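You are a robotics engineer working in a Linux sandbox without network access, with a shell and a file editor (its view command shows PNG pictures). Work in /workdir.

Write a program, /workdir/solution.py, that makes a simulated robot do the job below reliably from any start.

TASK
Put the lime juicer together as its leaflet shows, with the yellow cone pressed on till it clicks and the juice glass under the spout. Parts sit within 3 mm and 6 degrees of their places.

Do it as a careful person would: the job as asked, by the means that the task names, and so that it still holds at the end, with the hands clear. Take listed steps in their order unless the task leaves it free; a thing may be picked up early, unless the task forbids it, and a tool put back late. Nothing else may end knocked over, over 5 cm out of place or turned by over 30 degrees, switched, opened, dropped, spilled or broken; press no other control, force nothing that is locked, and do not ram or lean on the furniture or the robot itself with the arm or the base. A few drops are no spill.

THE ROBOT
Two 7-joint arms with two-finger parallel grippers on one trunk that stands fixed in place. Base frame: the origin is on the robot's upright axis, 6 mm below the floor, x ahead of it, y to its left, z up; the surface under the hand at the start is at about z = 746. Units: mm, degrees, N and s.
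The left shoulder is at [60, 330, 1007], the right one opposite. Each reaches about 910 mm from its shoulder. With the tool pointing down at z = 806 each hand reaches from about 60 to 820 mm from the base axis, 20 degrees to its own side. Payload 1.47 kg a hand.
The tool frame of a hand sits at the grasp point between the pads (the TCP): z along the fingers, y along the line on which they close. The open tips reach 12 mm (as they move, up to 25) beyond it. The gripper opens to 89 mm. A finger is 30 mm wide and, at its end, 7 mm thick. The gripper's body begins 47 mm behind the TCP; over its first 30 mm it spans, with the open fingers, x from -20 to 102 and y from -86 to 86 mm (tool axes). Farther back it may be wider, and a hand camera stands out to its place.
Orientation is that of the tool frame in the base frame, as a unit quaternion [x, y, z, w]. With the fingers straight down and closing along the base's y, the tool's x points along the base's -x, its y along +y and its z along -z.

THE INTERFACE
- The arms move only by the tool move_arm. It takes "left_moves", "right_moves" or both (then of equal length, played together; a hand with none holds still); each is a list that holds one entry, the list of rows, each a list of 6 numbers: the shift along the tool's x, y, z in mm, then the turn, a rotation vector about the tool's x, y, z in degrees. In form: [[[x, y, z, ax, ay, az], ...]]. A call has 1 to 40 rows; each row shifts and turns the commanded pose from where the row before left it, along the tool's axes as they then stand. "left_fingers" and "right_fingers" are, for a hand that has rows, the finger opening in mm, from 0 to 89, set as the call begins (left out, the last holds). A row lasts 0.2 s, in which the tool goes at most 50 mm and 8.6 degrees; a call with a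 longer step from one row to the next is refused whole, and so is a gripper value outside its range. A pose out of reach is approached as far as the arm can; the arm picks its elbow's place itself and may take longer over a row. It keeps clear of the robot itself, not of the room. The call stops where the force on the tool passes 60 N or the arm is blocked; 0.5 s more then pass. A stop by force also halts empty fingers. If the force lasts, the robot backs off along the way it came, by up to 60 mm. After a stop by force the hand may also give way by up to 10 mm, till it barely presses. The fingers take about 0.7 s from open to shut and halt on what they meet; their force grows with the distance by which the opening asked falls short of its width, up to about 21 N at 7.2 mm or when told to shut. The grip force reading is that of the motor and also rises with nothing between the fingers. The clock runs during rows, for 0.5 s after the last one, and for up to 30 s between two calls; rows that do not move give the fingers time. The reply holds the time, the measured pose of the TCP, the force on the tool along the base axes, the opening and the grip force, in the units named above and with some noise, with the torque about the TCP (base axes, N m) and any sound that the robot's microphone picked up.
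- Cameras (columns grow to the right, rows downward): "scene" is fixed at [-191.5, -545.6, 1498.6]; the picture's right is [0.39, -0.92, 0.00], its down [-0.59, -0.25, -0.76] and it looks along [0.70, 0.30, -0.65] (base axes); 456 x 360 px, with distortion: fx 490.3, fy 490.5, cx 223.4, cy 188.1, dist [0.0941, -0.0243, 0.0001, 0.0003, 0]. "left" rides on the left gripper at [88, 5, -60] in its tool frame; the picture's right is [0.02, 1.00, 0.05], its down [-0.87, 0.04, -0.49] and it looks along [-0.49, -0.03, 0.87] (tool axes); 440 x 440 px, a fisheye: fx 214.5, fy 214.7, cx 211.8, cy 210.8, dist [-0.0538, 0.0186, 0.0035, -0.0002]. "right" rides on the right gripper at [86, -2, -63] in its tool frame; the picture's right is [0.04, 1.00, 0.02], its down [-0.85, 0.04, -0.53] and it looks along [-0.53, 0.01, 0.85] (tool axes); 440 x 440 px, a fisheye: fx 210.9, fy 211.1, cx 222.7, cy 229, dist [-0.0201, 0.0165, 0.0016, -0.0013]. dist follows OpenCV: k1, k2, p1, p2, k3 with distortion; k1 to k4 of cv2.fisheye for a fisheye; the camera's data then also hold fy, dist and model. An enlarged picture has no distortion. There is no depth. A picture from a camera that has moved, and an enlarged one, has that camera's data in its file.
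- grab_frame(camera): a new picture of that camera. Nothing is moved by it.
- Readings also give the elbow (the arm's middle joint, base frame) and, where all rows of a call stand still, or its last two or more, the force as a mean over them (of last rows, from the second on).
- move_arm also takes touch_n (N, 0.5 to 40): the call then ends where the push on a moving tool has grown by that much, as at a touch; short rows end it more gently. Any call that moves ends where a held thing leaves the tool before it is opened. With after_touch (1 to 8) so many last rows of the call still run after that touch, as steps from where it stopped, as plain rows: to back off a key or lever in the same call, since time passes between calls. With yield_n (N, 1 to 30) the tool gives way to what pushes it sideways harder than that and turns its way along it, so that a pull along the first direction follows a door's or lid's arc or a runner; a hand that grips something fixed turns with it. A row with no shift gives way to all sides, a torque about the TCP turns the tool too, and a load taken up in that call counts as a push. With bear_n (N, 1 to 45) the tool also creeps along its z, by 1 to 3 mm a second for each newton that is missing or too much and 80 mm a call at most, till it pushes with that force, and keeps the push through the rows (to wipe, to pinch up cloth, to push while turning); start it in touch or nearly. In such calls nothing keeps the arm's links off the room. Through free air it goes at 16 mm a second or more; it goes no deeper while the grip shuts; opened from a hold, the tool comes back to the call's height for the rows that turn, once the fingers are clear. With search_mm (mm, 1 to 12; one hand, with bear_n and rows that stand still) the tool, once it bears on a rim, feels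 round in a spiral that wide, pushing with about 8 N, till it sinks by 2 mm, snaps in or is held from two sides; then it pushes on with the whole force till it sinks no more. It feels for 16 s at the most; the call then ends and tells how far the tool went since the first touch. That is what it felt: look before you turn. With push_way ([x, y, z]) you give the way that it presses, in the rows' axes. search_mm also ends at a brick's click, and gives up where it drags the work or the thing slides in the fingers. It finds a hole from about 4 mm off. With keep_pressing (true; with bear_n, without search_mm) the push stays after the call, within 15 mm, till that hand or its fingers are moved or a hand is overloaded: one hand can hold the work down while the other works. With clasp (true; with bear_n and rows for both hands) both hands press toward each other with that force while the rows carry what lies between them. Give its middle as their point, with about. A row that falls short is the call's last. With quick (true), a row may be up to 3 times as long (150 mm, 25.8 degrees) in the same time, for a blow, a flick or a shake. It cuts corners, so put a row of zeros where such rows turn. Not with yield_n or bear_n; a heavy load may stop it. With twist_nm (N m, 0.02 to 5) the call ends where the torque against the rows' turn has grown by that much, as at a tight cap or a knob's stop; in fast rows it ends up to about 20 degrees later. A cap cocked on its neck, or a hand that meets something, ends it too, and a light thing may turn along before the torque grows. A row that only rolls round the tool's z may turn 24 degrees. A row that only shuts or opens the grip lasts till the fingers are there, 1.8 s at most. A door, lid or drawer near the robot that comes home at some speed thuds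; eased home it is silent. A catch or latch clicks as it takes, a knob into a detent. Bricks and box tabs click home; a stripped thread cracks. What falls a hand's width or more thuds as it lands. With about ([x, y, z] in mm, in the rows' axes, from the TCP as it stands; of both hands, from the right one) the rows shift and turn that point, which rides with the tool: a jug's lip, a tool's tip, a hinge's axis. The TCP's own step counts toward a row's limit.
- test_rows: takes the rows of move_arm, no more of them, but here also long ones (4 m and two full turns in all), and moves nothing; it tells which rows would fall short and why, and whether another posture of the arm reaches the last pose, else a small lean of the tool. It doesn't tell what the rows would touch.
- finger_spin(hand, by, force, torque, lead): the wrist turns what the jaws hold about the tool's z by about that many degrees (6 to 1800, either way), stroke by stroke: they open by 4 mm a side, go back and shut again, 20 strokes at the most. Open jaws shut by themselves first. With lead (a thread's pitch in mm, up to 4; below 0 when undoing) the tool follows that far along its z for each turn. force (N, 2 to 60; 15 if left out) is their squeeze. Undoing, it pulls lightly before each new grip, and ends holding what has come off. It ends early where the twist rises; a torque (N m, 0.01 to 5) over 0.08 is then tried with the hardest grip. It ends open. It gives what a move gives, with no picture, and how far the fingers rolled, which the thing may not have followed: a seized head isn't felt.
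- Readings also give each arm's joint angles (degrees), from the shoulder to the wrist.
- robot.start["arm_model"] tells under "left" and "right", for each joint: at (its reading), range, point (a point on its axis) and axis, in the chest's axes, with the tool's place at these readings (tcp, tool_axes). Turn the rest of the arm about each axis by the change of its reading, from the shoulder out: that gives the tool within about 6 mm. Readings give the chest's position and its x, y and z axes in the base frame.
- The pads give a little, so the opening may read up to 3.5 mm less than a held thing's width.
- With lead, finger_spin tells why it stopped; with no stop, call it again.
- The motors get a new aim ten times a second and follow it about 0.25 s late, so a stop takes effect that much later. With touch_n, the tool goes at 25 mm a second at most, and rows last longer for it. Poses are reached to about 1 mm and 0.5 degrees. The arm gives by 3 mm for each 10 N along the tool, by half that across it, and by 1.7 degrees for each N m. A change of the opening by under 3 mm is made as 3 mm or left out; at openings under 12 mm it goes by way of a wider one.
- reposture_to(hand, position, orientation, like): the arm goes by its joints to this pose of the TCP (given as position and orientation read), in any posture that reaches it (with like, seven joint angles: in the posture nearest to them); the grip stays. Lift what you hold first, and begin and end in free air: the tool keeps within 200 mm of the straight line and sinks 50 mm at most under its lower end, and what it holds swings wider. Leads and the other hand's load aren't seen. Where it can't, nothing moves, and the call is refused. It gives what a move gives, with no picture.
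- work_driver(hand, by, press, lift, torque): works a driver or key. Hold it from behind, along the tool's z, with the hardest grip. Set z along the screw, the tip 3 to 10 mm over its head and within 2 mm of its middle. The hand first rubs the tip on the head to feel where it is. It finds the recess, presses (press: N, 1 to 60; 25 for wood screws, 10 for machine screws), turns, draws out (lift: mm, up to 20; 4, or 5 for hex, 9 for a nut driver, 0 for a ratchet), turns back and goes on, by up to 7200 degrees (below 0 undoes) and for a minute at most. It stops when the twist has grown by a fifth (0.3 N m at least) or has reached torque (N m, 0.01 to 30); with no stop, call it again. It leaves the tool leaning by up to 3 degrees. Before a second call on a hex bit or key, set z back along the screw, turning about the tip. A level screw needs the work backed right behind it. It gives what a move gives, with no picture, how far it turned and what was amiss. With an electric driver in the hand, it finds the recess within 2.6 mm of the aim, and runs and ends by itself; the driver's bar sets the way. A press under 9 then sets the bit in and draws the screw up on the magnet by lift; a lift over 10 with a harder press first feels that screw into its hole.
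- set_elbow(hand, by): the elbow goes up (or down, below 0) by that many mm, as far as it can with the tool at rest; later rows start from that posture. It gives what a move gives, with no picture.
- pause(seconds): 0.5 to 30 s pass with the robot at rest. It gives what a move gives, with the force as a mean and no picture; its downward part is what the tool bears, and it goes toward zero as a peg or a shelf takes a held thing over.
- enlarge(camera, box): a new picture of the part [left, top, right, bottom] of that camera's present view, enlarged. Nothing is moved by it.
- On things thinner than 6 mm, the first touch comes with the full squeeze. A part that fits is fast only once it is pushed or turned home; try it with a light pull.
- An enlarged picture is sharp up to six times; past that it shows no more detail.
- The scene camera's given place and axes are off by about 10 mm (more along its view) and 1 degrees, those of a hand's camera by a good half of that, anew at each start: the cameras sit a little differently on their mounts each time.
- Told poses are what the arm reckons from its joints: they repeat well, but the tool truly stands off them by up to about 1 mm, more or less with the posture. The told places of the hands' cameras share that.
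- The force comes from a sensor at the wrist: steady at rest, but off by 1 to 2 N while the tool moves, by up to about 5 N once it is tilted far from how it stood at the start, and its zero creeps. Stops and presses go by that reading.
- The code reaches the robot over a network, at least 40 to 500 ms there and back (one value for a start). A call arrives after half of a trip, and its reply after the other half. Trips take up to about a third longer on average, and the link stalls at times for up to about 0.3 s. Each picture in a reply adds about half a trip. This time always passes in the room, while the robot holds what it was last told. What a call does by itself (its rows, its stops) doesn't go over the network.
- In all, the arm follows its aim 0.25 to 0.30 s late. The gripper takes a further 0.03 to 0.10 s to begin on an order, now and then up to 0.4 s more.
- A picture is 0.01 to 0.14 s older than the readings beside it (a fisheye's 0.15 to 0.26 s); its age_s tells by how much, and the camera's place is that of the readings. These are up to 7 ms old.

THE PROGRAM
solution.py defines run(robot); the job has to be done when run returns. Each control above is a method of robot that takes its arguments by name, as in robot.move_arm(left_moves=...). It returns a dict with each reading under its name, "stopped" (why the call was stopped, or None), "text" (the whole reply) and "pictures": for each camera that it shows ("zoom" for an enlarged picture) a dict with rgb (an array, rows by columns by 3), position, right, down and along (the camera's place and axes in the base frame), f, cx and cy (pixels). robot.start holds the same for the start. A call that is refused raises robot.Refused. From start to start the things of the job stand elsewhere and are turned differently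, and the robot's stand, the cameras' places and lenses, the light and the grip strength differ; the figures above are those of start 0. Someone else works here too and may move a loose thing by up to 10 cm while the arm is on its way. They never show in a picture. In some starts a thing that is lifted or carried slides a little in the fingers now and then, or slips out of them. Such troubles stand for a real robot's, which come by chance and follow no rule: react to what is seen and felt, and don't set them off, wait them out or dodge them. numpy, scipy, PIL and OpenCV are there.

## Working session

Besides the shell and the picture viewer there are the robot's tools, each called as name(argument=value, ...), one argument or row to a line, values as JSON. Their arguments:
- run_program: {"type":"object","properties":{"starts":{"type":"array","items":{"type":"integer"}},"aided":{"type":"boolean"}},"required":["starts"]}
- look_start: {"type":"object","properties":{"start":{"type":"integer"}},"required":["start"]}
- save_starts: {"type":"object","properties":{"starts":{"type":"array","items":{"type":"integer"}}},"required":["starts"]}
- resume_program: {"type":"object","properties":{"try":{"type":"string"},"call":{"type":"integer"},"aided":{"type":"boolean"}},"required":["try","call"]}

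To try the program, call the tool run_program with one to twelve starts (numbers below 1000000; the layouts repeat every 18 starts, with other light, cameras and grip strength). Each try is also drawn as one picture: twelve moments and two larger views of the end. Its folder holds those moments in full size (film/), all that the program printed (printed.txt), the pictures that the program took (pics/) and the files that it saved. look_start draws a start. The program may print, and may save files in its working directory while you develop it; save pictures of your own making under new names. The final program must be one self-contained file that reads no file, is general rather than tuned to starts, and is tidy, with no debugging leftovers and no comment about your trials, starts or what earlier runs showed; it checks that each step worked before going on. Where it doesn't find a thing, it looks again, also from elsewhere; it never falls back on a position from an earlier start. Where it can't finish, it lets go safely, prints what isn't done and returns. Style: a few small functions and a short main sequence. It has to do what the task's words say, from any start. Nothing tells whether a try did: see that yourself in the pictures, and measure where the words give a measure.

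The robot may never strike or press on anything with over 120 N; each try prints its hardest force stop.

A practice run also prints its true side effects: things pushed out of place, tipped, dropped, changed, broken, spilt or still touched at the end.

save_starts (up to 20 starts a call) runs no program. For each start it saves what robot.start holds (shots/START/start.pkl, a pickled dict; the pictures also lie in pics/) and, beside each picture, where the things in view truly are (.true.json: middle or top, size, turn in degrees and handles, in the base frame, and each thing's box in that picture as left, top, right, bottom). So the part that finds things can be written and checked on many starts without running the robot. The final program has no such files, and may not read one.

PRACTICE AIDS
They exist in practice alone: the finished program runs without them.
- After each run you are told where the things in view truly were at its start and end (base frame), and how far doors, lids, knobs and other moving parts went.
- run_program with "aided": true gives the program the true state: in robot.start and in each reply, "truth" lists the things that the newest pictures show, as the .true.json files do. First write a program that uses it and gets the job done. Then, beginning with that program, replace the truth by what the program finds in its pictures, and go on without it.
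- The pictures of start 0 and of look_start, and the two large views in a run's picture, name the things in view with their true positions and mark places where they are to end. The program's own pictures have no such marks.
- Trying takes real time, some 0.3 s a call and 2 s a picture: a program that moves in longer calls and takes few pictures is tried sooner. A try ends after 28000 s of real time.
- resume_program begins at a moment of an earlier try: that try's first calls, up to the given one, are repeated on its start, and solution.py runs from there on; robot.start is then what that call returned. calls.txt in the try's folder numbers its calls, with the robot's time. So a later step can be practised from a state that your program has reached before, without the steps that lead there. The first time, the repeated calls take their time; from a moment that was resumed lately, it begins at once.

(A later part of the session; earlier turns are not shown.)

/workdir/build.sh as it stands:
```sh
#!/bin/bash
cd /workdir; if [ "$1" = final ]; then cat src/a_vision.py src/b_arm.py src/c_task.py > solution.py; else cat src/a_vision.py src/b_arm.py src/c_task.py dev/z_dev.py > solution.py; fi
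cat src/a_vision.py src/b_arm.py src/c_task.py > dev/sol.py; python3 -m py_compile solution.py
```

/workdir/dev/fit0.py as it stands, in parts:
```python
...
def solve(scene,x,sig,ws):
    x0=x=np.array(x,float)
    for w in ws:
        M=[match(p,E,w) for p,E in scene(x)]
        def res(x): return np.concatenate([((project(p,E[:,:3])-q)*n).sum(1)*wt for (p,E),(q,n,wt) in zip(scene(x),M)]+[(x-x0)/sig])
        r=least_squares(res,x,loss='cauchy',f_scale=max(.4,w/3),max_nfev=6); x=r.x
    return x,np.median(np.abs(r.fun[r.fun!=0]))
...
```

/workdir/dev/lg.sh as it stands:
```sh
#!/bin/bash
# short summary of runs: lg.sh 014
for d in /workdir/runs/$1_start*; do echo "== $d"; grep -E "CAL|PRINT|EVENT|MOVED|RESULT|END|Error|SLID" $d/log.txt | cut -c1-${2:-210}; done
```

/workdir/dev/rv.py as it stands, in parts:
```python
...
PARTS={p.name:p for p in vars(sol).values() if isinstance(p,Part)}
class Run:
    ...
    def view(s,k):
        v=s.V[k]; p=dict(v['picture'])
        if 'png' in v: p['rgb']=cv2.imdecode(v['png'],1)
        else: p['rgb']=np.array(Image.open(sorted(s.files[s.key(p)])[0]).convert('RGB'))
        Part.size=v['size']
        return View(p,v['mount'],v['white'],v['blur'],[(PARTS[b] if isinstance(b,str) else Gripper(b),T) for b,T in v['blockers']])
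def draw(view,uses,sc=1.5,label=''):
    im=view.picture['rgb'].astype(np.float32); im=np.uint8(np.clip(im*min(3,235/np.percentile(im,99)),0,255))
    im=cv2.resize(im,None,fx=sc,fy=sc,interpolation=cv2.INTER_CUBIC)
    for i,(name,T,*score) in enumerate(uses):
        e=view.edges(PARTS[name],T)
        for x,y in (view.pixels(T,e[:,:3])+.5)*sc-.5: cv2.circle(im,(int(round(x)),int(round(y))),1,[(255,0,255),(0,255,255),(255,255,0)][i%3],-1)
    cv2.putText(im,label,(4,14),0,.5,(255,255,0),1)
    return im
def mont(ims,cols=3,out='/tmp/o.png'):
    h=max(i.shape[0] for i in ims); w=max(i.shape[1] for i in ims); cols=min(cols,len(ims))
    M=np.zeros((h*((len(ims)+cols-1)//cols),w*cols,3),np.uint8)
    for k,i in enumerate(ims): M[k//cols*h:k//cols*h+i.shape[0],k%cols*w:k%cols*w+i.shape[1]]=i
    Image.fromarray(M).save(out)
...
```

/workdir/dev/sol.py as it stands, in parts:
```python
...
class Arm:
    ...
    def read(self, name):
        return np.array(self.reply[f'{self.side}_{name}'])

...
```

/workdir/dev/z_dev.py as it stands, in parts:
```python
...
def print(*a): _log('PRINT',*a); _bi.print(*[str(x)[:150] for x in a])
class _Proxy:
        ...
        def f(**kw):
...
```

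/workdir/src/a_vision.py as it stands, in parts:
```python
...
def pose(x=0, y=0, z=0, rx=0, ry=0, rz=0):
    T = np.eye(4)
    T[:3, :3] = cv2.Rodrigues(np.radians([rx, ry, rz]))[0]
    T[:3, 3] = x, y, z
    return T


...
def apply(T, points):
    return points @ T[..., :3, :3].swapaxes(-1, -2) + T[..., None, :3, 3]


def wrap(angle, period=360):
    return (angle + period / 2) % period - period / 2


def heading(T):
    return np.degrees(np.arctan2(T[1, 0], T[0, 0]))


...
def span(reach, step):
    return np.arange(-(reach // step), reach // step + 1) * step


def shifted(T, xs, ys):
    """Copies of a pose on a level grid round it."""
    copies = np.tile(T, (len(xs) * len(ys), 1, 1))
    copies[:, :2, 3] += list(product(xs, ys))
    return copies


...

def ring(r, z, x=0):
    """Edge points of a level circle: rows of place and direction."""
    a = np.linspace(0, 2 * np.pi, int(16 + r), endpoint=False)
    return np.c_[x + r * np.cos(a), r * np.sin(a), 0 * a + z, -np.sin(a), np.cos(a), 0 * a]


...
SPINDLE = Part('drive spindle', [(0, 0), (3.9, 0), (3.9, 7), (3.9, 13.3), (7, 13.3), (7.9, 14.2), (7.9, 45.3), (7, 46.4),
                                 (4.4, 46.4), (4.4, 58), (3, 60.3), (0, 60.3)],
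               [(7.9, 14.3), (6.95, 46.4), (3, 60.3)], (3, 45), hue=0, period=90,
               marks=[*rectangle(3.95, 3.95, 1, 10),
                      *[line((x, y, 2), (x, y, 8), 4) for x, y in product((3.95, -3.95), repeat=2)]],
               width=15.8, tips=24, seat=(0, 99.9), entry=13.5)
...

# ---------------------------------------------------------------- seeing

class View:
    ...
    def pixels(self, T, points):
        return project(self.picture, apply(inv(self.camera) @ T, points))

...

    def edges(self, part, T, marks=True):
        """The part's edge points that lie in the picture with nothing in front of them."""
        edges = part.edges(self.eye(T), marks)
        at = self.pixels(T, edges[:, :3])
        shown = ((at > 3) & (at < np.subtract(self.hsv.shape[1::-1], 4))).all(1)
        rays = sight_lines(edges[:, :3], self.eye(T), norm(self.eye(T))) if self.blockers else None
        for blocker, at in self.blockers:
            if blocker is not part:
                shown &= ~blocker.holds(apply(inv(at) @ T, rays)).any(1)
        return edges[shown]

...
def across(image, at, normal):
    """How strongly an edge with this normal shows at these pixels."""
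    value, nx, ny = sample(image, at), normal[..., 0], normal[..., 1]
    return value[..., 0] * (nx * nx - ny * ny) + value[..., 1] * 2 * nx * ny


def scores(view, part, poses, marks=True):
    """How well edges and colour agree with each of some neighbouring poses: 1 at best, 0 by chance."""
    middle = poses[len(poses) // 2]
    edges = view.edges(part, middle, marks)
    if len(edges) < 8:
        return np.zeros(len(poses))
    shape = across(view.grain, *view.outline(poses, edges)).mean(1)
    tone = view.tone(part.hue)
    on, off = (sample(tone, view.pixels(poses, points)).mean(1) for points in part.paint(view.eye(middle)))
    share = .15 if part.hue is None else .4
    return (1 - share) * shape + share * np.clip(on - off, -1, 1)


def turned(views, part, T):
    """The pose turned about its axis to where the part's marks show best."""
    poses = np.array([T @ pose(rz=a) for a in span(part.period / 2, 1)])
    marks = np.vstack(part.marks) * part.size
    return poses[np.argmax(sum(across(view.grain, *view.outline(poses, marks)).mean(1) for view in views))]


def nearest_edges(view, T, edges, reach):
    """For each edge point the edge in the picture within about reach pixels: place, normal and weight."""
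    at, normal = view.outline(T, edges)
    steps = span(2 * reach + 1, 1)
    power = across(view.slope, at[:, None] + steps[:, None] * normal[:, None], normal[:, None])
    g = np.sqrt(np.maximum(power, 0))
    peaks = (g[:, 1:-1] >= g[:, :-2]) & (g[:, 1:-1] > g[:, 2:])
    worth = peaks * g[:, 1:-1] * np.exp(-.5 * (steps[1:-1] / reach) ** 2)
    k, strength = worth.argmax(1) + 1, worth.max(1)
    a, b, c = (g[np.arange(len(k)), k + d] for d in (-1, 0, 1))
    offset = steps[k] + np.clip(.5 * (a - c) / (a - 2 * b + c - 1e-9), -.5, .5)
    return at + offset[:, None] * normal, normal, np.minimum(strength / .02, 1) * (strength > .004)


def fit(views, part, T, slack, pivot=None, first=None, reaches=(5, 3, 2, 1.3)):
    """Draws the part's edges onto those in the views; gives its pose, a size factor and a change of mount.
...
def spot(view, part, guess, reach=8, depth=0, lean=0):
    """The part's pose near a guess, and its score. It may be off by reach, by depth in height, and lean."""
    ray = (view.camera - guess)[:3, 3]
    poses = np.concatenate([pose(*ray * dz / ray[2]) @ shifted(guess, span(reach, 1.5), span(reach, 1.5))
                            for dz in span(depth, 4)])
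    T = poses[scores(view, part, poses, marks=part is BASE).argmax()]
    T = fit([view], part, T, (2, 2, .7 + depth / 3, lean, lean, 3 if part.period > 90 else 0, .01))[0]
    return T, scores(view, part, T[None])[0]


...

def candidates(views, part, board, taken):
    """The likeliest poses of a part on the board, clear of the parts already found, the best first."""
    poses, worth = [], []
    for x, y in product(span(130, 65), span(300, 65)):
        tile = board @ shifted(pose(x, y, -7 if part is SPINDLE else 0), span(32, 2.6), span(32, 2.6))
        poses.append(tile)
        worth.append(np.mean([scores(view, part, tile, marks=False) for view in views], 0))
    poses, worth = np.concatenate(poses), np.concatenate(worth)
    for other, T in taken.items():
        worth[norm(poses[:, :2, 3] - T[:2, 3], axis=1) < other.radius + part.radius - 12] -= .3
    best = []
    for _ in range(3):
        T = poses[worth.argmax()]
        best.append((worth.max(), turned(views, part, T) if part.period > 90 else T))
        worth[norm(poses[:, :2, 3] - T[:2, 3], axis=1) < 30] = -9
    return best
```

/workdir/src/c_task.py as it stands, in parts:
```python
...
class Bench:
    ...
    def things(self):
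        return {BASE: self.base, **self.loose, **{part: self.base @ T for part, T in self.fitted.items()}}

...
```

```bash
cd /workdir && grep -B6 -m1 'PRINT' <(grep -v '   mv' runs/014_start0/log.txt) | cut -c1-200; echo; grep -v '   mv' runs/014_start2/log.txt | grep -A200 'PLAN drive' | cut -c1-200; echo;  grep -B5 -m1 'PRINT' <(grep -v '   mv' runs/014_start5/log.txt) | cut -c1-200; echo; grep -B9 -m1 'PRINT' runs/014_start3/log.txt | cut -c1-160
```

```text
[82 171s] PLAN drive spindle right | psi 4 lean 0 str 378 | psi 19 lean 0 str 390 crowd 0.0
[86 179s]  spot drive spindle v25 score 0.78 [408.4 -41.6 747.8] h-16.2 t0.0 ERR [ 0.4 -0.6 -1. ] yaw -1.2 truetilt 0
[92 192s]  spot juicer base v26 score 0.93 [ 479.5 -202.1  754.9] h155.2 t0.0 ERR [ 0.9 -1.3 -0.9] yaw -0.8 truetilt 0
[94 194s]  in_hand drive spindle v27 slid/firm/used [0.71, 0.7, 0.7] change [ 0.5 -0.  -0.2 -0.1  0.1  2. ] [ 479.4 -203.   890.6] h-26.4 t0.2 ERR [ 0.3  0.  -1.2] yaw -2.4 truetilt 0
[96 198s]  lowered drive spindle [-0.  -0.1 -0.3]
[99 202s]  spot drive spindle v28 score 0.83 [ 478.3 -203.5  851.8] h-24.7 t0.2 ERR [-0.7 -1.4 -4. ] yaw -2.7 truetilt 0
[99 202s] PRINT drive spindle: the drive spindle sits off its place

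[83 166s] PLAN drive spindle left | psi 38 lean 0 str 376 | psi 57 lean 0 str 536 crowd 0.0
[88 176s]  spot drive spindle v25 score 0.71 [419.3  58.4 737.8] h11.3 t0.0 ERR [-0.7 -0.6 -1.6] yaw 0.3 truetilt 0
[94 189s]  spot juicer base v26 score 0.94 [540.8 -21.9 744.9] h-149.1 t0.0 ERR [ 0.1 -0.6 -1.1] yaw -0.1 truetilt 0
[96 190s]  in_hand drive spindle v27 slid/firm/used [0.79, 0.78, 0.78] change [-0.4 -0.1  0.1  0.2  0.1  7.1] [540.6 -21.1 878.6] h23.8 t0.5 ERR [-0.5 -0.4 -1.8] yaw -7.2 truetilt 0
[100 195s]  in_hand drive spindle v28 slid/firm/used [0.78, 0.76, 0.76] change [-0.2 -0.3  0.1  0.1  0.1  1.1] [540.1 -21.1 866.6] h29.9 t0.2 ERR [-1.  -1.2 -1.9] yaw -8.1 truetilt 0
[104 199s]  in_hand drive spindle v29 slid/firm/used [0.78, 0.76, 0.76] change [-0.3  0.1  0.2  0.   0.1 -0.2] [541.6 -21.7 866.6] h31.1 t0.3 ERR [-1.5 -0.8 -1.8] yaw -7.9 truetilt 0
[108 203s]  in_hand drive spindle v30 slid/firm/used [0.78, 0.71, 0.78] change [ 0.4  0.1 -0.8 -0.   0.2 -0.2] [541.2 -21.8 867.1] h30.7 t0.2 ERR [-0.8 -0.7 -1.3] yaw -8.3 truetilt 1
[112 207s]  in_hand drive spindle v31 slid/firm/used [0.74, 0.75, 0.75] change [ 0.2  0.2 -0.1 -0.  -0.   0.1] [541.3 -20.7 865.9] h30.9 t0.3 ERR [-0.6 -0.8 -1.5] yaw -8.1 truetilt 1
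[116 211s]  in_hand drive spindle v32 slid/firm/used [0.77, 0.77, 0.77] change [ 0.4 -0.  -0.1 -0.   0.  -0.2] [541.5 -21.8 867.2] h31.1 t0.3 ERR [-0.4 -0.9 -1.2] yaw -7.9 truetilt 1
[120 216s]  in_hand drive spindle v33 slid/firm/used [0.78, 0.77, 0.77] change [ 0.2 -0.1 -0.3  0.   0.  -0.3] [540.7 -20.6 867.1] h30.9 t0.3 ERR [-0.2 -0.7 -0.3] yaw -7.1 truetilt 1
[124 220s]  in_hand drive spindle v34 slid/firm/used [0.78, 0.77, 0.77] change [-0.1 -0.  -0.3  0.   0.   0.4] [540.4 -23.8 866.7] h30.5 t0.3 ERR [-0.5 -0.7 -0.7] yaw -7.5 truetilt 1
[128 224s]  in_hand drive spindle v35 slid/firm/used [0.75, 0.64, 0.75] change [-1.  -0.1  1.6  0.   0.3  1. ] [541.8 -20.4 865.3] h29.9 t0.6 ERR [-1.5 -1.4 -2.1] yaw -9.1 truetilt 1
[132 228s]  in_hand drive spindle v36 slid/firm/used [0.76, 0.76, 0.76] change [ 0.2  0.2  0.1 -0.  -0.  -1.1] [541.8 -22.  866.7] h31.9 t0.1 ERR [-1.2 -0.9 -1.7] yaw -8.1 truetilt 1
[134 232s]  lowered drive spindle [-0.8 -0.4 -2.2]
[137 236s]  spot drive spindle v37 score 0.84 [540.4 -22.3 841.7] h30.8 t0.3 ERR [-0.8 -1.4 -1.7] yaw -7.2 truetilt 0
[137 236s] SEATED drive spindle [ 0.8  0.5 -1.3]
[137 236s] PLAN juice glass right | psi -3 lean 0 str 426 | psi -32 lean 0 str 408 crowd 0.0
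[142 244s]  spot juice glass v38 score 0.70 [ 556.6 -290.6  745.1] h11.3 t0.0 ERR [-0.4 -0.6 -1.2] yaw 0.0 truetilt 0
[148 257s]  spot juicer base v39 score 0.74 [540.9 -21.6 745. ] h-149.0 t0.0 ERR [ 0.2 -0.3 -0.9] yaw -0.0 truetilt 0
[150 259s]  in_hand juice glass v40 slid/firm/used [0.45, 0.37, 0.45] change [ 0.4  0.6 -1.1 -0.1  0.3 -0. ] [460.3 -70.6 790.9] h10.9 t0.4 ERR [ 0.  -0.5 -0.4] yaw 0.0 truetilt 0
[152 262s]  lowered juice glass [1.  0.6 0.9]
[155 265s]  spot juice glass v41 score 0.43 [460.2 -69.6 768.2] h10.9 t0.3 ERR [ 0.1 -0.4 -1.1] yaw 0.0 truetilt 0
[155 265s] SEATED juice glass [-0.8  0.2 -0. ]
[155 265s] PLAN juice bowl left | psi 17 lean 0 str 471 | psi 97 lean 0 str 535 crowd 0.0
[160 273s]  spot juice bowl v42 score 0.95 [567.9 128.7 744.9] h145.3 t0.0 ERR [ 0.5 -0.6 -1.7] yaw 0.3 truetilt 0
[166 286s]  spot juicer base v43 score 0.95 [541.  -21.9 744.9] h-149.4 t0.0 ERR [ 0.3 -0.5 -1.1] yaw -0.4 truetilt 0
[168 288s]  in_hand juice bowl v44 slid/firm/used [0.63, 0.63, 0.63] change [-1.5  0.7 -0.  -0.   0.2 -5.4] [540.2 -22.6 925. ] h-144.1 t0.1 ERR [-0.  -0.2 -1.7] yaw 5.9 truetilt 0
[172 296s]  in_hand juice bowl v45 slid/firm/used [0.65, 0.65, 0.65] change [ 0.4 -0.3  0.   0.1 -0.6  1.6] [540.8 -22.  913.7] h-150.8 t0.6 ERR [ 0.2 -0.4 -1. ] yaw 4.2 truetilt 1
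[174 303s]  lowered juice bowl [ 0.5 -0.6 -0.8]
[177 307s]  spot juice bowl v46 score 0.92 [541.7 -22.6 855.7] h-149.2 t0.1 ERR [ 0.1 -0.5 -0.9] yaw 3.8 truetilt 0
[177 307s] SEATED juice bowl [-0.3  1.4 -0.5]
[177 307s] PLAN pulp sieve right | psi -12 lean 0 str 498 | psi -27 lean 0 str 495 crowd 0.0
[182 317s]  spot pulp sieve v47 score 0.92 [ 616.9 -143.1  745.1] h11.3 t0.0 ERR [-0.1  0.9 -1.2] yaw 0.0 truetilt 0
[188 327s]  spot juice bowl v48 score 0.87 [542.  -22.  855.7] h-151.4 t0.1 ERR [ 0.5  0.1 -0.9] yaw 1.6 truetilt 0
[190 329s]  in_hand pulp sieve v49 slid/firm/used [0.79, 0.79, 0.79] change [-0.3 -0.1 -0.1  0.2  0.1 -0. ] [540.7 -21.2 924.7] h10.9 t0.3 ERR [-0.3  0.7 -0.7] yaw 0.0 truetilt 0
[192 334s]  lowered pulp sieve [ 0.2 -0.1 -0.6]
[195 337s]  spot pulp sieve v50 score 0.86 [542.6 -22.6 880.3] h10.9 t0.1 ERR [-0.4  0.3 -0.1] yaw 0.0 truetilt 0
[195 337s] SEATED pulp sieve [-1.   1.9 -0.3]
[195 337s] PLAN yellow cone left | psi -22 lean 0 str 451 | psi 7 lean 0 str 543 crowd 0.0
[200 346s]  spot yellow cone v51 score 0.83 [580.8 266.5 744.9] h11.3 t0.0 ERR [-0.2 -0.5 -1.2] yaw 0.0 truetilt 0
[206 359s]  spot drive spindle v52 score 0.41 [540.5 -21.4 841.7] h30.8 t0.3 ERR [-0.7  0.5 -1.7] yaw -7.2 truetilt 0
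[208 361s]  in_hand yellow cone v53 slid/firm/used [0.7, 0.69, 0.69] change [-0.   0.3 -0.1 -0.   0.  -0. ] [540.5 -21.8 925.1] h10.9 t0.0 ERR [-0.5  0.2 -1. ] yaw 0.0 truetilt 0
[210 365s]  lowered yellow cone [ 0.6 -0.4  0.2]
[213 369s]  spot yellow cone v54 score 0.71 [540.8 -21.4 888.5] h10.9 t0.4 ERR [-0.3 -0.4 -0.6] yaw 0.0 truetilt 0
[213 369s] SEATED yellow cone [-0.1 -0.1  0.1]
[225 387s] EVENT ['heard: snap']
[226 390s] PLAN orange cone right | psi 24 lean 0 str 326 | psi -2 lean 0 str 520 crowd 0.0
[230 397s]  spot orange cone v55 score 0.67 [ 462.2 -279.1  745.2] h11.3 t0.0 ERR [-0.8 -1.1 -0.6] yaw 0.0 truetilt 0
[236 411s]  spot yellow cone v56 score 0.73 [541.1 -22.5 888.4] h10.9 t0.4 ERR [-0.  -0.5  0.2] yaw 0.0 truetilt 0
[238 412s]  in_hand orange cone v57 slid/firm/used [0.62, 0.6, 0.6] change [ 0.2  0.5 -0.1 -0.  -0.  -0. ] [540.9 -22.3 949.5] h10.8 t0.2 ERR [-1.2 -0.3 -1.3] yaw 0.0 truetilt 0
[240 418s]  lowered orange cone [ 0.3  0.5 -1.3]
[243 421s]  spot orange cone v58 score 0.66 [542.9 -21.3 893.7] h10.8 t2.3 ERR [ 0.  -0.7  3. ] yaw 0.0 truetilt 0
[243 421s] PRINT orange cone: the orange cone sits off its place
[246 421s] RESULT BAD 2 cup 0.7 grid 1.2/-2 spindle 0.9/6 glass 1.2 bowl 1.2/-4 sieve 3.1 cone 1.4 cone 2.2 cover 288.6
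[246 421s] END cpu 34 views 59 low elbow 1187.0

[49 117s]  spot drip cup v16 score 0.92 [427.1 -77.5 740.5] h5.5 t0.0 ERR [ 0.1  0.5 -0.6] yaw 0.0 truetilt 0
[55 128s]  spot juicer base v17 score 0.73 [573.1  42.5 740.5] h-168.7 t0.0 ERR [-0.6  0.  -0.7] yaw 0.3 truetilt 0
[57 130s]  in_hand drip cup v18 slid/firm/used [0.8, 0.76, 0.8] change [-0.5  0.7  1.6  0.1 -0.3 -0. ] [477.3  24.6 773.5] h-18.6 t0.2 ERR [ 1.2  0.6 -2.6] yaw 0.0 truetilt 0
[59 134s]  lowered drip cup [0.  0.5 2.2]
[62 137s]  spot drip cup v19 score 0.89 [478.6  24.5 743.8] h-18.5 t3.1 ERR [ 2.   1.6 -3.3] yaw 0.0 truetilt 0
[62 137s] PRINT drip cup: the drip cup sits off its place

[29 85s]    mv r rep [389.2, -354.6, 954.3] F [0.0, -0.5, -0.1] o 88.8 j [-35, -30, 27, 144, 15, 64, 93] e [-14, -246, 1283]
[30 87s]    mv r 6 [389.3, -354.0, 824.2] F [-0.6, -0.6, -0.1] o 74.0 j [-36, -13, 34, 155, 13, 36, 97] e [55, -289, 1302]
[31 87s]  spot drip cup v11 score 0.87 [ 388.2 -354.6  750.2] h-41.4 t0.0 ERR [ 0.2 -0.6 -1.1] yaw 0.0 truetilt 0
[32 89s]    mv r 2 [387.9, -353.7, 799.0] F [-0.7, -0.6, 0.0] o 74.0 j [-38, -8, 35, 157, 10, 30, 99] e [77, -304, 1303]
[33 92s]    mv r 8 [387.9, -354.6, 780.6] F [-0.2, -0.6, -0.1] o 74.0 j [-39, -4, 36, 157, 5, 25, 102] e [96, -319, 1302]
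[34 94s]    mv r 3 [387.8, -354.6, 780.7] F [-0.2, -0.7, -0.2] o 57.6 j [-39, -4, 36, 157, 5, 25, 102] e [95, -319, 1302]
[35 96s]    mv r 6 [387.5, -354.3, 806.0] F [0.0, -0.3, -0.8] o 57.6 j [-37, -10, 35, 157, 11, 31, 98] e [70, -298, 1303]
[36 104s]    mv r 36 [509.6, -309.5, 897.8] F [0.0, -0.7, 0.5] o 0.0 j [-8, 1, 11, 127, 0, 51, -109] e [118, -328, 1299]
[36 104s] EVENT ['heard: thud', 'stopped in row 34 (right hand): the held thing left the tool; the commanded pose is now the measured one']
[36 104s] PRINT drip cup: stopped in row 34 (right hand): the held thing left the tool; the commanded pose is now the measured one
```

```bash
cd /workdir && python3 dev/rv.py 14_2:27 44 46 58 14_5:18 19
```

```text
(no output)
```

View /tmp/o.png

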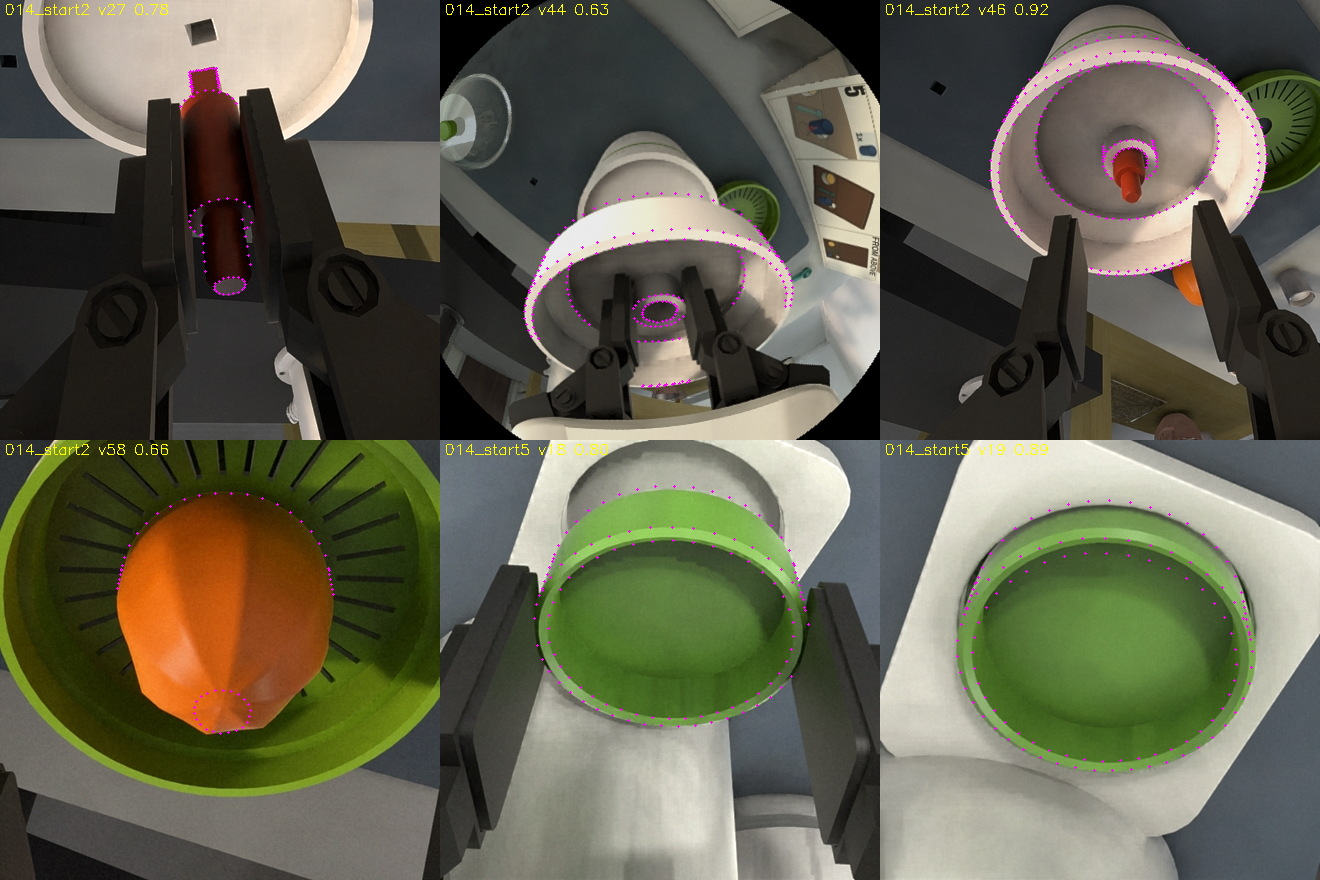

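```bash
cd /workdir && cat > /tmp/a.py <<'EOF'
import sys; sys.path.insert(0,'/workdir/dev')
from rv import *
ims=[]
for r,k in (('14_2',27),('14_2',31),('14_0',27),('13_1',27)):
    R=Run(r); v=R.view(k); u=R.V[k]['uses'][-1]; T=u[1]
    ty=R.V[k]['truth']['drive spindle']['yaw']
    T2=T@pose(rz=wrap(ty-heading(T),90))
    im=draw(v,[(u[0],T),(u[0],T2)],6); c=v.pixels(T,np.array([[0,0,3.]]))[0]*6
    x,y=int(c[0]),int(c[1]); ims.append(im[max(0,y-250):y+150,x-200:x+200])
    for a in (-8,0,8):
        F=fit([v],SPINDLE,T2@pose(rz=a),(.3,.3,0,0,0,8))[0]; print(r,a,round(wrap(heading(F)-ty,90),1),end=' | ')
    print()
mont(ims,4)
EOF
python3 /tmp/a.py
```

```text
14_2 -8 -8.8 | 14_2 0 -8.3 | 14_2 8 -7.6 | 
14_2 -8 -8.1 | 14_2 0 -7.5 | 14_2 8 -6.7 | 
14_0 -8 -3.0 | 14_0 0 -2.1 | 14_0 8 -1.2 | 
13_1 -8 1.8 | 13_1 0 2.8 | 13_1 8 3.5 | 
```

View /tmp/o.png

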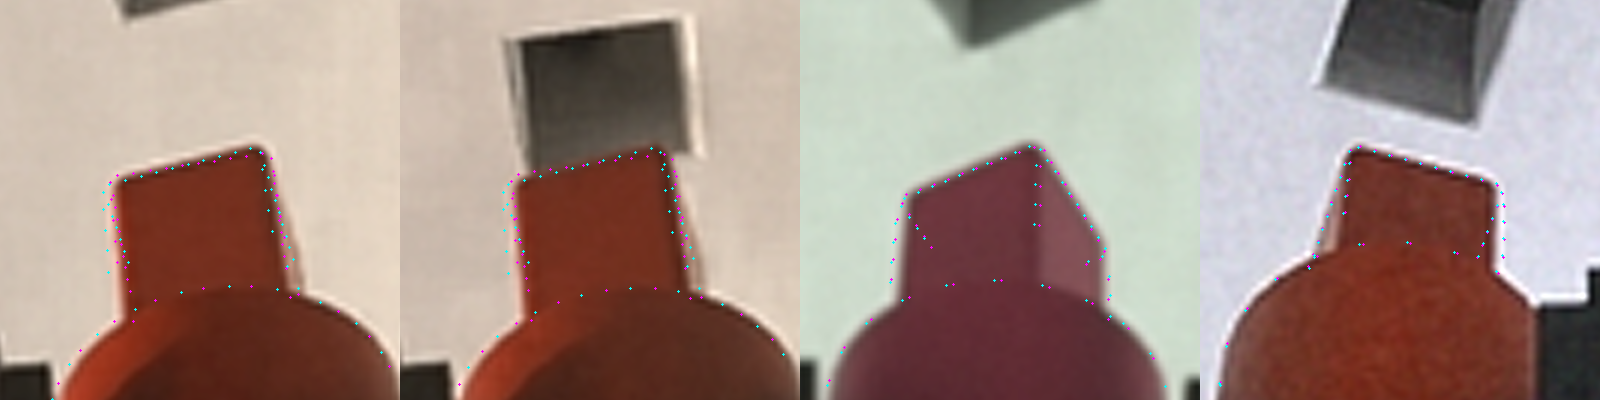

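```bash
cd /workdir && cp -r src src_v1 && python3 - <<'EOF'
p='src/a_vision.py'; s=open(p).read()
a=s.index('def ring('); b=s.index('# ---------------------------------------------------------------- seeing')
s=s[:a]+'''def ring(r, z, x=0, n=0):
    """Edge points of a level circle: rows of place and direction."""
    a = np.linspace(0, 2 * np.pi, n or int(16 + r), endpoint=False)
    return np.c_[x + r * np.cos(a), r * np.sin(a), 0 * a + z, -np.sin(a), np.cos(a), 0 * a]


def line(a, b, n):
    way = np.subtract(b, a)
    return np.c_[a + (np.arange(n)[:, None] + .5) / n * way, np.tile(way / norm(way), (n, 1))]


def rectangle(x, y, z, n):
    corners = [(x, y, z), (-x, y, z), (-x, -y, z), (x, -y, z)]
    return [line(corners[k - 1], corners[k], n) for k in range(4)]


def sight_lines(points, eye, length, start=1.5):
    way = (eye - points) / norm(eye - points, axis=1)[:, None]
    return points[:, None] + np.arange(start, length, 2)[:, None] * way[:, None]


@dataclass(eq=False)
class Part:
    """A part in its own axes: z up from the middle of its foot, x toward the drip tray."""
    name: str
    section: list             # outline (radius, z) of its round body
    rings: list               # circular edges (radius, z) that show in pictures
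    patches: list             # circles (radius, z) that lie within its colour
    hue: float = None         # None: white, metal or clear
    marks: tuple = ()         # edges that show how it is turned
    period: float = 0         # turn after which it fits again; 0: it fits any way round
    clear: bool = False
    annex: tuple = (0, 0, 0)  # what stands out of its round body: up to x, half width, height
    width: float = 0          # grip: the opening,
    tips: float = 0           # the height of the finger tips,
    aside: float = 0          # and the distance from its axis
    seat: tuple = (0, 0)      # its place (x, z) in the juicer
    entry: float = 0          # how far over its seat it meets the parts below
    drop: float = 0           # how far over its seat the finger tips come to rest
    size = 1.0                # common scale of the whole set, measured at the start

    @property
    def radius(self):
        return max(r for r, _ in self.section) * self.size

    @property
    def height(self):
        return max(z for _, z in self.section) * self.size

    @cached_property
    def raster(self):
        outline = np.int32(np.multiply(self.section, 5) + (0, 5))
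        return cv2.erode(cv2.fillPoly(np.zeros((640, 400), np.uint8), [outline], 1), np.ones((3, 5), np.uint8))

    def holds(self, points):
        """Which of these points (own axes) lie in its opaque body."""
        p = points * (5 / self.size)
        row = np.clip(p[..., 2] + 5, 0, 639).astype(int)
        column = np.minimum(np.hypot(p[..., 0], p[..., 1]), 399).astype(int)
        return (self.raster[row, column] > 0) & (not self.clear)

    def skin(self, step):
        """Points all over its surface, a step apart."""
        circles = np.vstack([np.linspace(a, b, int(norm(np.subtract(a, b)) / step) + 1, endpoint=False)
                             for a, b in zip(self.section, np.roll(self.section, -1, 0))])
        reach, half, height = self.annex
        annex = product(np.arange(reach, 50, -step), span(half, step), [height])
        return np.vstack([*[ring(r, z, n=int(6.3 * r / step) + 4)[:, :3] for r, z in circles], *annex]) * self.size

    def marks_from(self, eye):
        return list(self.marks)

    def edges(self, eye, body=True, marks=True):
        """The edge points that show from a place, the flanks of its walls among them."""
        rows = [np.zeros((0, 6))] + marks * self.marks_from(eye) + body * [ring(*circle) for circle in self.rings]
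        x, y, z = eye / self.size
        for (r0, z0), (r1, z1) in zip(self.section, self.section[1:]):
            if body and z1 - z0 > 7.5:
                cosine = (r0 + (z - z0) * (r1 - r0) / (z1 - z0)) / max(np.hypot(x, y), 1e-6)
                for side in (1, -1) if abs(cosine) < .95 else ():
                    a = np.arctan2(y, x) + side * np.arccos(cosine)
                    c, s = np.cos(a), np.sin(a)
                    rows.append(line((r0 * c, r0 * s, z0), (r1 * c, r1 * s, z1), int(2 + (z1 - z0) / 4)))
        rows = np.vstack(rows) * self.size
        return rows[~self.holds(sight_lines(rows[:, :3], eye, 130)).any(1)]

    def paint(self, eye):
        """Points that show its colour, and points beside it that don't."""
        on = np.vstack([ring(*circle, n=16)[:, :3] for circle in self.patches])
        off = np.vstack([ring(r + 10, z, n=16)[:, :3] for r, z in [*self.patches, (self.radius - 3, 0)]])
        return on * self.size, off[~self.holds(sight_lines(off, eye, 100, -100)).any(1)]


class Board(Part):
    def paint(self, eye):
        """The pale table round the dark board, and the board's own border."""
        return [np.vstack([side for d in inset for side in rectangle(158 - d, 311 - d, 0, 6)])[:, :3] * self.size
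                for inset in ((-10, -25), (8, 20))]


class Spindle(Part):
    def marks_from(self, eye):
        """The borders of those faces of its square foot that are turned to the eye."""
        turns = [pose(rz=a)[:3, :3] for a in (0, 90, 180, 270)]
        return [mark @ np.kron(np.eye(2), R.T) for R in turns if eye @ R[:, 0] > 12 for mark in self.marks]


TRAY = 96.45                  # from the juicer's axis to the middle of its drip tray
DECK = 113.25                 # the height of the base's top face
BOARD = Board('draining board', [(0, 0)], [], [], marks=rectangle(158, 311, 0, 25), period=180, clear=True)
BASE = Part('juicer base', [(0, 0), (57.25, 0), (57.25, 120.3), (52.3, 120.3), (52.3, DECK), (0, DECK)],
            [(57.25, 120.3), (52.3, 120.3), (57.5, 89), (57.5, 83.6)], [(54, 115)], period=360, annex=(135, 39.3, 12.9),
            marks=[ring(30.5, 12.9, TRAY), line((134.8, -25, 12.9), (134.8, 25, 12.9), 16),
                   *[line((62, y, 12.9), (118, y, 12.9), 16) for y in (39.3, -39.3)],
                   *rectangle(4.55, 4.55, DECK, 4)])
CUP = Part('drip cup', [(0, 0), (29.25, 0), (29.25, 15.6), (26.2, 15.6), (26.2, 4), (0, 4)],
           [(29.25, 15.4), (26.2, 15.5)], [(25, 12)], hue=86,
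           width=58, tips=9, seat=(TRAY, 5.9), entry=7, drop=2.5)
GRID = Part('drip grid', [(0, 0), (25.2, 0), (25.2, 13.8), (0, 13.8)], [(25.2, 13.8), (25.2, 0)], [(22.5, 14)], period=180,
            marks=[line((4.94 * k + d, -half, 13.8), (4.94 * k + d, half, 13.8), 5) for d in (.8, -.8)
                   for k, half in zip(range(-3, 4), (14, 18, 20, 20, 20, 18, 14))],
            width=50.4, tips=8.5, seat=(TRAY, 9.9), entry=12, drop=5)
GLASS = Part('juice glass', [(0, 0), (20, 0), (25.4, 68.7), (23, 68.7), (18.6, 8.6), (0, 8.6)],
             [(25.4, 68.5), (23, 68.5), (20, 0), (18.6, 8.6)], [(17, 10)], clear=True,
             width=50, tips=45, seat=(TRAY, 23.7))
SPINDLE = Spindle('drive spindle', [(0, 0), (3.9, 0), (3.9, 7), (3.9, 13.3), (7, 13.3), (7.9, 14.3), (7.9, 45.3), (7, 46.4),
                                    (4.4, 46.4), (4.4, 58), (3, 60.3), (0, 60.3)],
                  [(7.9, 14.3), (6.95, 46.4), (3, 60.3)], [(4, 25), (4, 42), (2, 55)], hue=0, period=90,
                  marks=[line((3.95, -3.5, 1), (3.95, 3.5, 1), 12), *[line((3.95, y, 2), (3.95, y, 8), 4) for y in (3.95, -3.95)]],
                  width=15.8, tips=24, seat=(0, 99.9), entry=13.5)
BOWL = Part('juice bowl', [(8.8, 0), (51, 0), (51, 7.4), (61, 15.5), (61, 39.5), (57.6, 39.5), (57.6, 19), (48, 9.8),
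                           (48, 3), (13.6, 3), (13.6, 19.8), (8.8, 19.8)],
            [(61, 39.5), (57.6, 39.5), (61, 15.5), (48, 9.8), (13.5, 19.8), (8.8, 19.8)], [(57, 33)],
            period=360, annex=(92, 9.3, 9.5),
            marks=[line((92, -8, 2.3), (92, 8, 2.3), 8),
                   *[line((64, y, 9.5), (89, y, 9.5), 12) for y in (9.3, 7.4, -7.4, -9.3)]],
            width=26.6, tips=6, seat=(0, 113.3), entry=47)
SIEVE = Part('pulp sieve', [(10.3, 0), (56.5, 0), (56.5, 14.8), (60.8, 14.8), (60.8, 29.8), (57.7, 29.8), (57.7, 18),
                            (53.5, 18), (53.5, 4), (10.3, 4)],
             [(60.8, 29.8), (57.7, 29.8), (60.8, 14.8), (10.3, 4)], [(56, 25)], hue=86,
             width=4.9, tips=20, aside=58.35, seat=(0, 138.2), entry=22)
SMALL_CONE = Part('yellow cone', [(0, 0), (28.6, 0), (28.6, 3.2), (20, 3.2), (20, 16), (16, 27), (10, 35), (4, 38.5), (0, 38.5)],
                  [(28.6, 3.2), (28.6, 0), (20, 3.2)], [(24, 3), (10, 27)], hue=45,
                  width=39.8, tips=6, seat=(0, 146.1), entry=15, drop=4)
LARGE_CONE = Part('orange cone', [(0, 0), (28.6, 0), (28.3, 14), (24, 30), (17, 41), (6, 49.4), (0, 49.4)],
                  [(28.6, 0)], [(24, 6), (14, 35)], hue=22,
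                  width=56.5, tips=4, seat=(0, 149.3), entry=36)
COVER = Part('dust cover', [(0, 0), (65.2, 0), (65.2, 8), (62, 25), (39, 55.6), (9.1, 55.6), (11.5, 69.5), (10, 71.2), (0, 71.2)],
             [(65.2, 0), (65.2, 8), (39.1, 55.6), (11.5, 69.5), (10, 71.2)], [(7, 68)], hue=86, clear=True,
             width=23, tips=58, seat=(0, 159.9), entry=39)


'''+s[b:]
s=s.replace('''    def edges(self, part, T, marks=True):
        """The part's edge points that lie in the picture with nothing in front of them."""
        edges = part.edges(self.eye(T), marks)''','''    def edges(self, part, T, **which):
        """The part's edge points that lie in the picture with nothing in front of them."""
        edges = part.edges(self.eye(T), **which)''')
s=s.replace("edges = view.edges(part, middle, marks)","edges = view.edges(part, middle, marks=marks)")
a=s.index('def turned('); b=s.index('def nearest_edges')
s=s[:a]+'''def turned(views, part, T):
    """The pose turned about its axis to where the part's marks show best."""
    def worth(at):
        shown = [(view, view.edges(part, at, body=False)) for view in views]
        return sum(across(view.grain, *view.outline(at[None], marks)).sum() / (len(marks) + 10)
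                   for view, marks in shown if len(marks))

    return max((T @ pose(rz=a) for a in span(part.period / 2, 1.5)), key=worth)


'''+s[b:]
s=s.replace("(2, 2, .7 + depth / 3, lean, lean, 3 if part.period > 90 else 0, .01)","(2, 2, .3 + depth / 3, lean, lean, 3 if part.period > 90 else 0, .02)")
open(p,'w').write(s)
EOF
./build.sh; cat > dev/rings.py <<'EOF'
"""per-ring residuals (dr,dz) over logged views of all runs"""
from rv import *
TS=[1.0,.983,.972,.987,1.0,1.012,.956,1.01,.972,1.008,.973,1.002,.956,.989,1.007,.946,.972,.95]
import collections,re
res=collections.defaultdict(list); first=int(sys.argv[1]); only=sys.argv[2:]
for d in sorted(glob.glob('/workdir/runs/*/views.pkl')):
    r,st=map(int,re.findall(r'(\d+)_start(\d+)',d)[0])
    if r<first: continue
    R=Run(f'{r}_{st}')
    for k,v in enumerate(R.V):
        if not v['uses'] or v['picture'].get('model')=='fisheye' or np.allclose(v['mount'],np.eye(4)): continue
        name,T,sc=v['uses'][-1]; part=PARTS[name]
        if sc<.4 or (only and name.split()[0] not in only and name.split()[1] not in only): continue
        if abs(T[2,3]-v['truth']['juicer base']['foot_top_z'][0])>9: continue
        view=R.view(k); Part.size=TS[st%18]
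        T=fit([view],part,T,(2,2,0,0,0,2 if part.period>90 else 0))[0]
        for c in part.rings:
            e=ring(*c,n=120)*Part.size; e0=e
            eye=view.eye(T); ok=~part.holds(sight_lines(e[:,:3],eye,130)).any(1)
            for b,at in view.blockers:
                if b is not part: ok&=~b.holds(apply(inv(at)@T,sight_lines(e[:,:3],eye,norm(eye)))).any(1)
            px=view.pixels(T,e[:,:3]); ok&=((px>3)&(px<436)).all(1); e=e[ok]
            if len(e)<20: continue
            aim,n,w=nearest_edges(view,T,e,2.5); p=view.pixels(T,e[:,:3]); r0=((aim-p)*n).sum(1)
            rad=e[:,:3]*(1,1,0)/norm(e[:,:2],axis=1)[:,None]
            J=np.c_[((view.pixels(T,e[:,:3]+rad*.1)-p)*n).sum(1),((view.pixels(T,e[:,:3]+(0,0,.1))-p)*n).sum(1)]*10
            x=np.zeros(2)
            for _ in range(6):
                ww=w/(1+((r0-J@x)/.7)**2); x=np.linalg.solve((J.T*ww)@J+np.eye(2),J.T@(ww*r0))
            res[name,c].append([*x,np.mean(w*(abs(r0-J@x)<.7))])
for (n,c),a in res.items(): a=np.array(a); print(n,c,len(a),'dr dz inl',np.median(a,0).round(2),'sd',a.std(0).round(2)[:2])
EOF
export OMP_NUM_THREADS=1; cd dev; python3 rings.py 13; python3 rv.py 14_2:55 51 47 38 -n
```

```text
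drip cup (29.25, 15.4) 17 dr dz inl [0.07 0.09 0.82] sd [0.15 0.19]
drip cup (26.2, 15.5) 17 dr dz inl [0.09 0.05 0.96] sd [0.13 0.21]
drip grid (25.2, 13.8) 7 dr dz inl [ 0.16 -0.02  0.87] sd [0.06 0.22]
drip grid (25.2, 0) 6 dr dz inl [-0.03 -0.11  0.29] sd [0.07 0.29]
drive spindle (7.9, 14.3) 3 dr dz inl [-0.07 -0.41  0.87] sd [0.07 0.16]
drive spindle (6.95, 46.4) 3 dr dz inl [-0.    0.07  0.67] sd [0.01 0.03]
drive spindle (3, 60.3) 3 dr dz inl [-0.02 -0.02  0.76] sd [0.02 0.1 ]
juicer base (57.25, 120.3) 7 dr dz inl [-0.03  0.07  0.84] sd [0.08 0.84]
juicer base (52.3, 120.3) 7 dr dz inl [-0.02 -0.06  0.75] sd [0.13 0.83]
juicer base (57.5, 89) 3 dr dz inl [-0.23  0.47  0.83] sd [0.11 0.18]
juicer base (57.5, 83.6) 3 dr dz inl [ 0.06 -0.27  0.86] sd [0.05 0.35]
juice glass (25.4, 68.5) 2 dr dz inl [0.19 0.46 0.71] sd [0.04 0.23]
juice glass (23, 68.5) 2 dr dz inl [0.16 0.43 0.58] sd [0.05 0.22]
juice glass (20, 0) 2 dr dz inl [ 0.14 -0.01  0.52] sd [0.08 0.23]
juice glass (18.6, 8.6) 2 dr dz inl [ 0.19 -0.19  0.75] sd [0.06 0.26]
juice bowl (61, 39.5) 2 dr dz inl [0.13 0.26 0.95] sd [0.11 0.34]
juice bowl (57.6, 39.5) 2 dr dz inl [0.24 0.16 0.88] sd [0.07 0.33]
juice bowl (61, 15.5) 2 dr dz inl [-0.17  1.38  0.93] sd [0.15 0.29]
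juice bowl (48, 9.8) 2 dr dz inl [0.19 0.18 0.86] sd [0.11 0.12]
juice bowl (13.5, 19.8) 2 dr dz inl [-0.14  0.17  0.98] sd [0.04 0.27]
juice bowl (8.8, 19.8) 2 dr dz inl [0.06 0.3  1.  ] sd [0.01 0.29]
pulp sieve (60.8, 29.8) 2 dr dz inl [0.32 0.77 0.82] sd [0.12 0.49]
pulp sieve (57.7, 29.8) 2 dr dz inl [0.11 0.76 0.97] sd [0.13 0.5 ]
pulp sieve (60.8, 14.8) 2 dr dz inl [0.22 0.51 0.95] sd [0.13 0.47]
pulp sieve (10.3, 4) 2 dr dz inl [-0.09  0.41  1.  ] sd [0.04 0.42]
yellow cone (28.6, 3.2) 1 dr dz inl [0.11 0.13 0.86] sd [0. 0.]
yellow cone (28.6, 0) 1 dr dz inl [0.05 0.52 0.85] sd [0. 0.]
yellow cone (20, 3.2) 1 dr dz inl [ 0.17 -0.05  0.77] sd [0. 0.]
orange cone (28.6, 0) 1 dr dz inl [0.18 0.98 0.98] sd [0. 0.]
```

View /tmp/o.png

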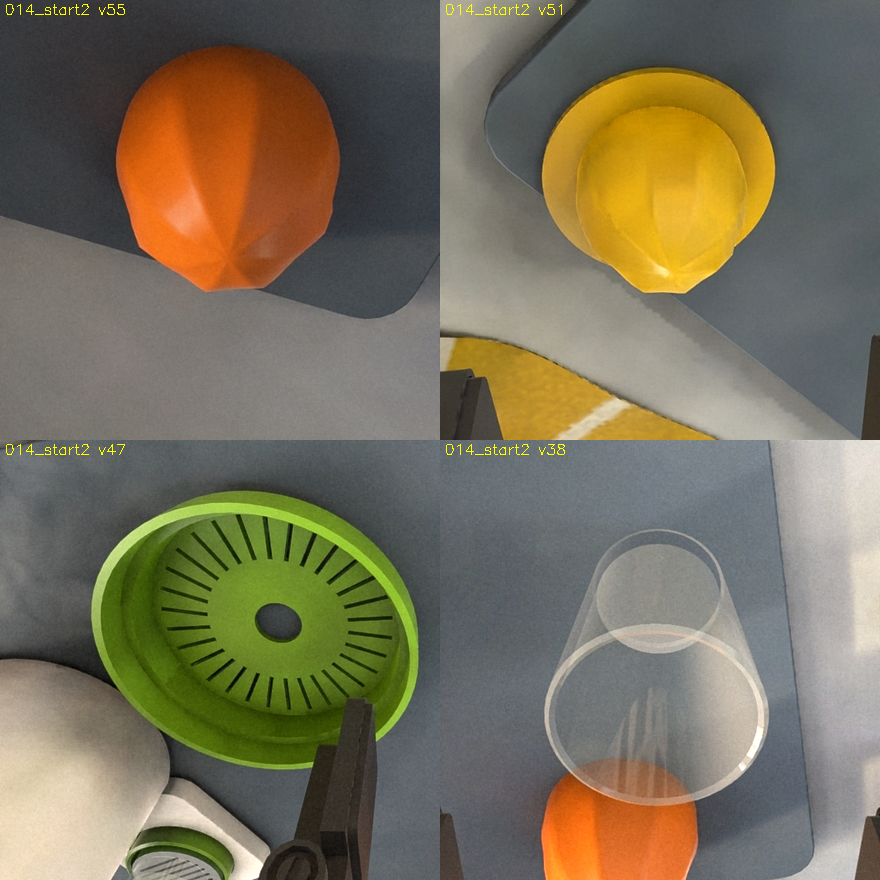

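```bash
cd /workdir && python3 - <<'EOF'
p='src/a_vision.py'; s=open(p).read()
for a,b in [("[(29.25, 15.4), (26.2, 15.5)]","[(29.33, 15.6), (26.3, 15.6)]"),("[(25.2, 13.8), (25.2, 0)]","[(25.3, 13.8), (25.3, 0)]"),
 ("[(25.4, 68.5), (23, 68.5), (20, 0), (18.6, 8.6)]","[(25.6, 68.9), (23.15, 68.9), (20.1, 0), (18.8, 8.4)]"),("(20, 0), (25.4, 68.7), (23, 68.7)","(20.1, 0), (25.6, 68.9), (23, 68.9)"),
 ("[(7.9, 14.3), (6.95","[(7.85, 14), (6.95"),
 ("[(61, 39.5), (57.6, 39.5), (61, 15.5), (48, 9.8), (13.5, 19.8), (8.8, 19.8)]","[(61.1, 39.5), (57.8, 39.5), (61, 16.5), (48.2, 9.8), (13.4, 19.8), (8.85, 19.8)]"),("(51, 7.4), (61, 15.5)","(51, 7.4), (61, 16.5)"),
 ("[(60.8, 29.8), (57.7, 29.8), (60.8, 14.8), (10.3, 4)]","[(61.05, 29.8), (57.8, 29.8), (61, 14.6), (10.2, 3.7)]"),("(60.8, 14.8), (60.8, 29.8)","(61, 14.8), (61, 29.8)"),
 ("(57.5, 89), (57.5, 83.6)","(57.4, 89.3), (57.4, 83.4)")]:
    assert a in s,a; s=s.replace(a,b)
a=s.index('def candidates(')
s=s[:a]+'''def search(views, part, relief, middle, reach, stances):
    """The likeliest pose of a part that rests somewhere round a place in one of these stances, and its score."""
    skin, found = part.skin(5) * (.9, .9, 1), []
    for stance, x, y in product(stances, span(reach[0], 65), span(reach[1], 65)):
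        tile = relief.dropped(middle @ shifted(pose(x, y) @ stance, span(32, 2.9), span(32, 2.9)), skin)
        worth = np.mean([scores(view, part, tile, marks=False) for view in views], 0)
        found.append((worth.max(), tile[worth.argmax()]))
    lean = 8 * (len(stances) > 1)
    best = [fit(views, part, T, (3, 3, lean / 2, lean, lean))[0] for _, T in sorted(found, key=lambda f: -f[0])[:2 + 2 * lean]]
    worth = [np.mean([scores(view, part, T[None], marks=False) for view in views]) for T in best]
    T = best[np.argmax(worth)]
    return turned(views, part, T) if part.period > 90 else T, max(worth)


class Relief:
    """A map of how high things stand on and round the board, in cells of 2 mm."""

    def __init__(self, board, things):
        self.board = board
        x, y = np.mgrid[-400:400:2, -560:560:2]
        leaflets = (x - 195) / .3
        self.maps = {0: np.float32(np.maximum(-10 * ((abs(x) > 160) | (abs(y) > 313)), leaflets))}
        for part, T in things.items():
            points = apply(T, part.skin(1.4))
            np.maximum.at(self.maps[0], self.cells(points), points[:, 2] - board[2, 3])

    def cells(self, points):
        at = (apply(inv(self.board), points)[..., :2] / 2 + (200.5, 280.5)).astype(int)
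        return np.clip(at[..., 0], 0, 399), np.clip(at[..., 1], 0, 559)

    def gaps(self, points, margin=0):
        """How high points are over whatever stands within a margin round them."""
        if margin not in self.maps:
            self.maps[margin] = cv2.dilate(self.maps[0], cv2.getStructuringElement(cv2.MORPH_ELLIPSE, (margin + 1,) * 2))
        return points[..., 2] - self.board[2, 3] - self.maps[margin][self.cells(points)]

    def dropped(self, poses, skin):
        """The poses at the heights at which a body comes to rest."""
        poses[:, 2, 3] -= self.gaps(apply(poses, skin)).min(1)
        return poses
'''
open(p,'w').write(s)
EOF
```

```text
(no output)
```

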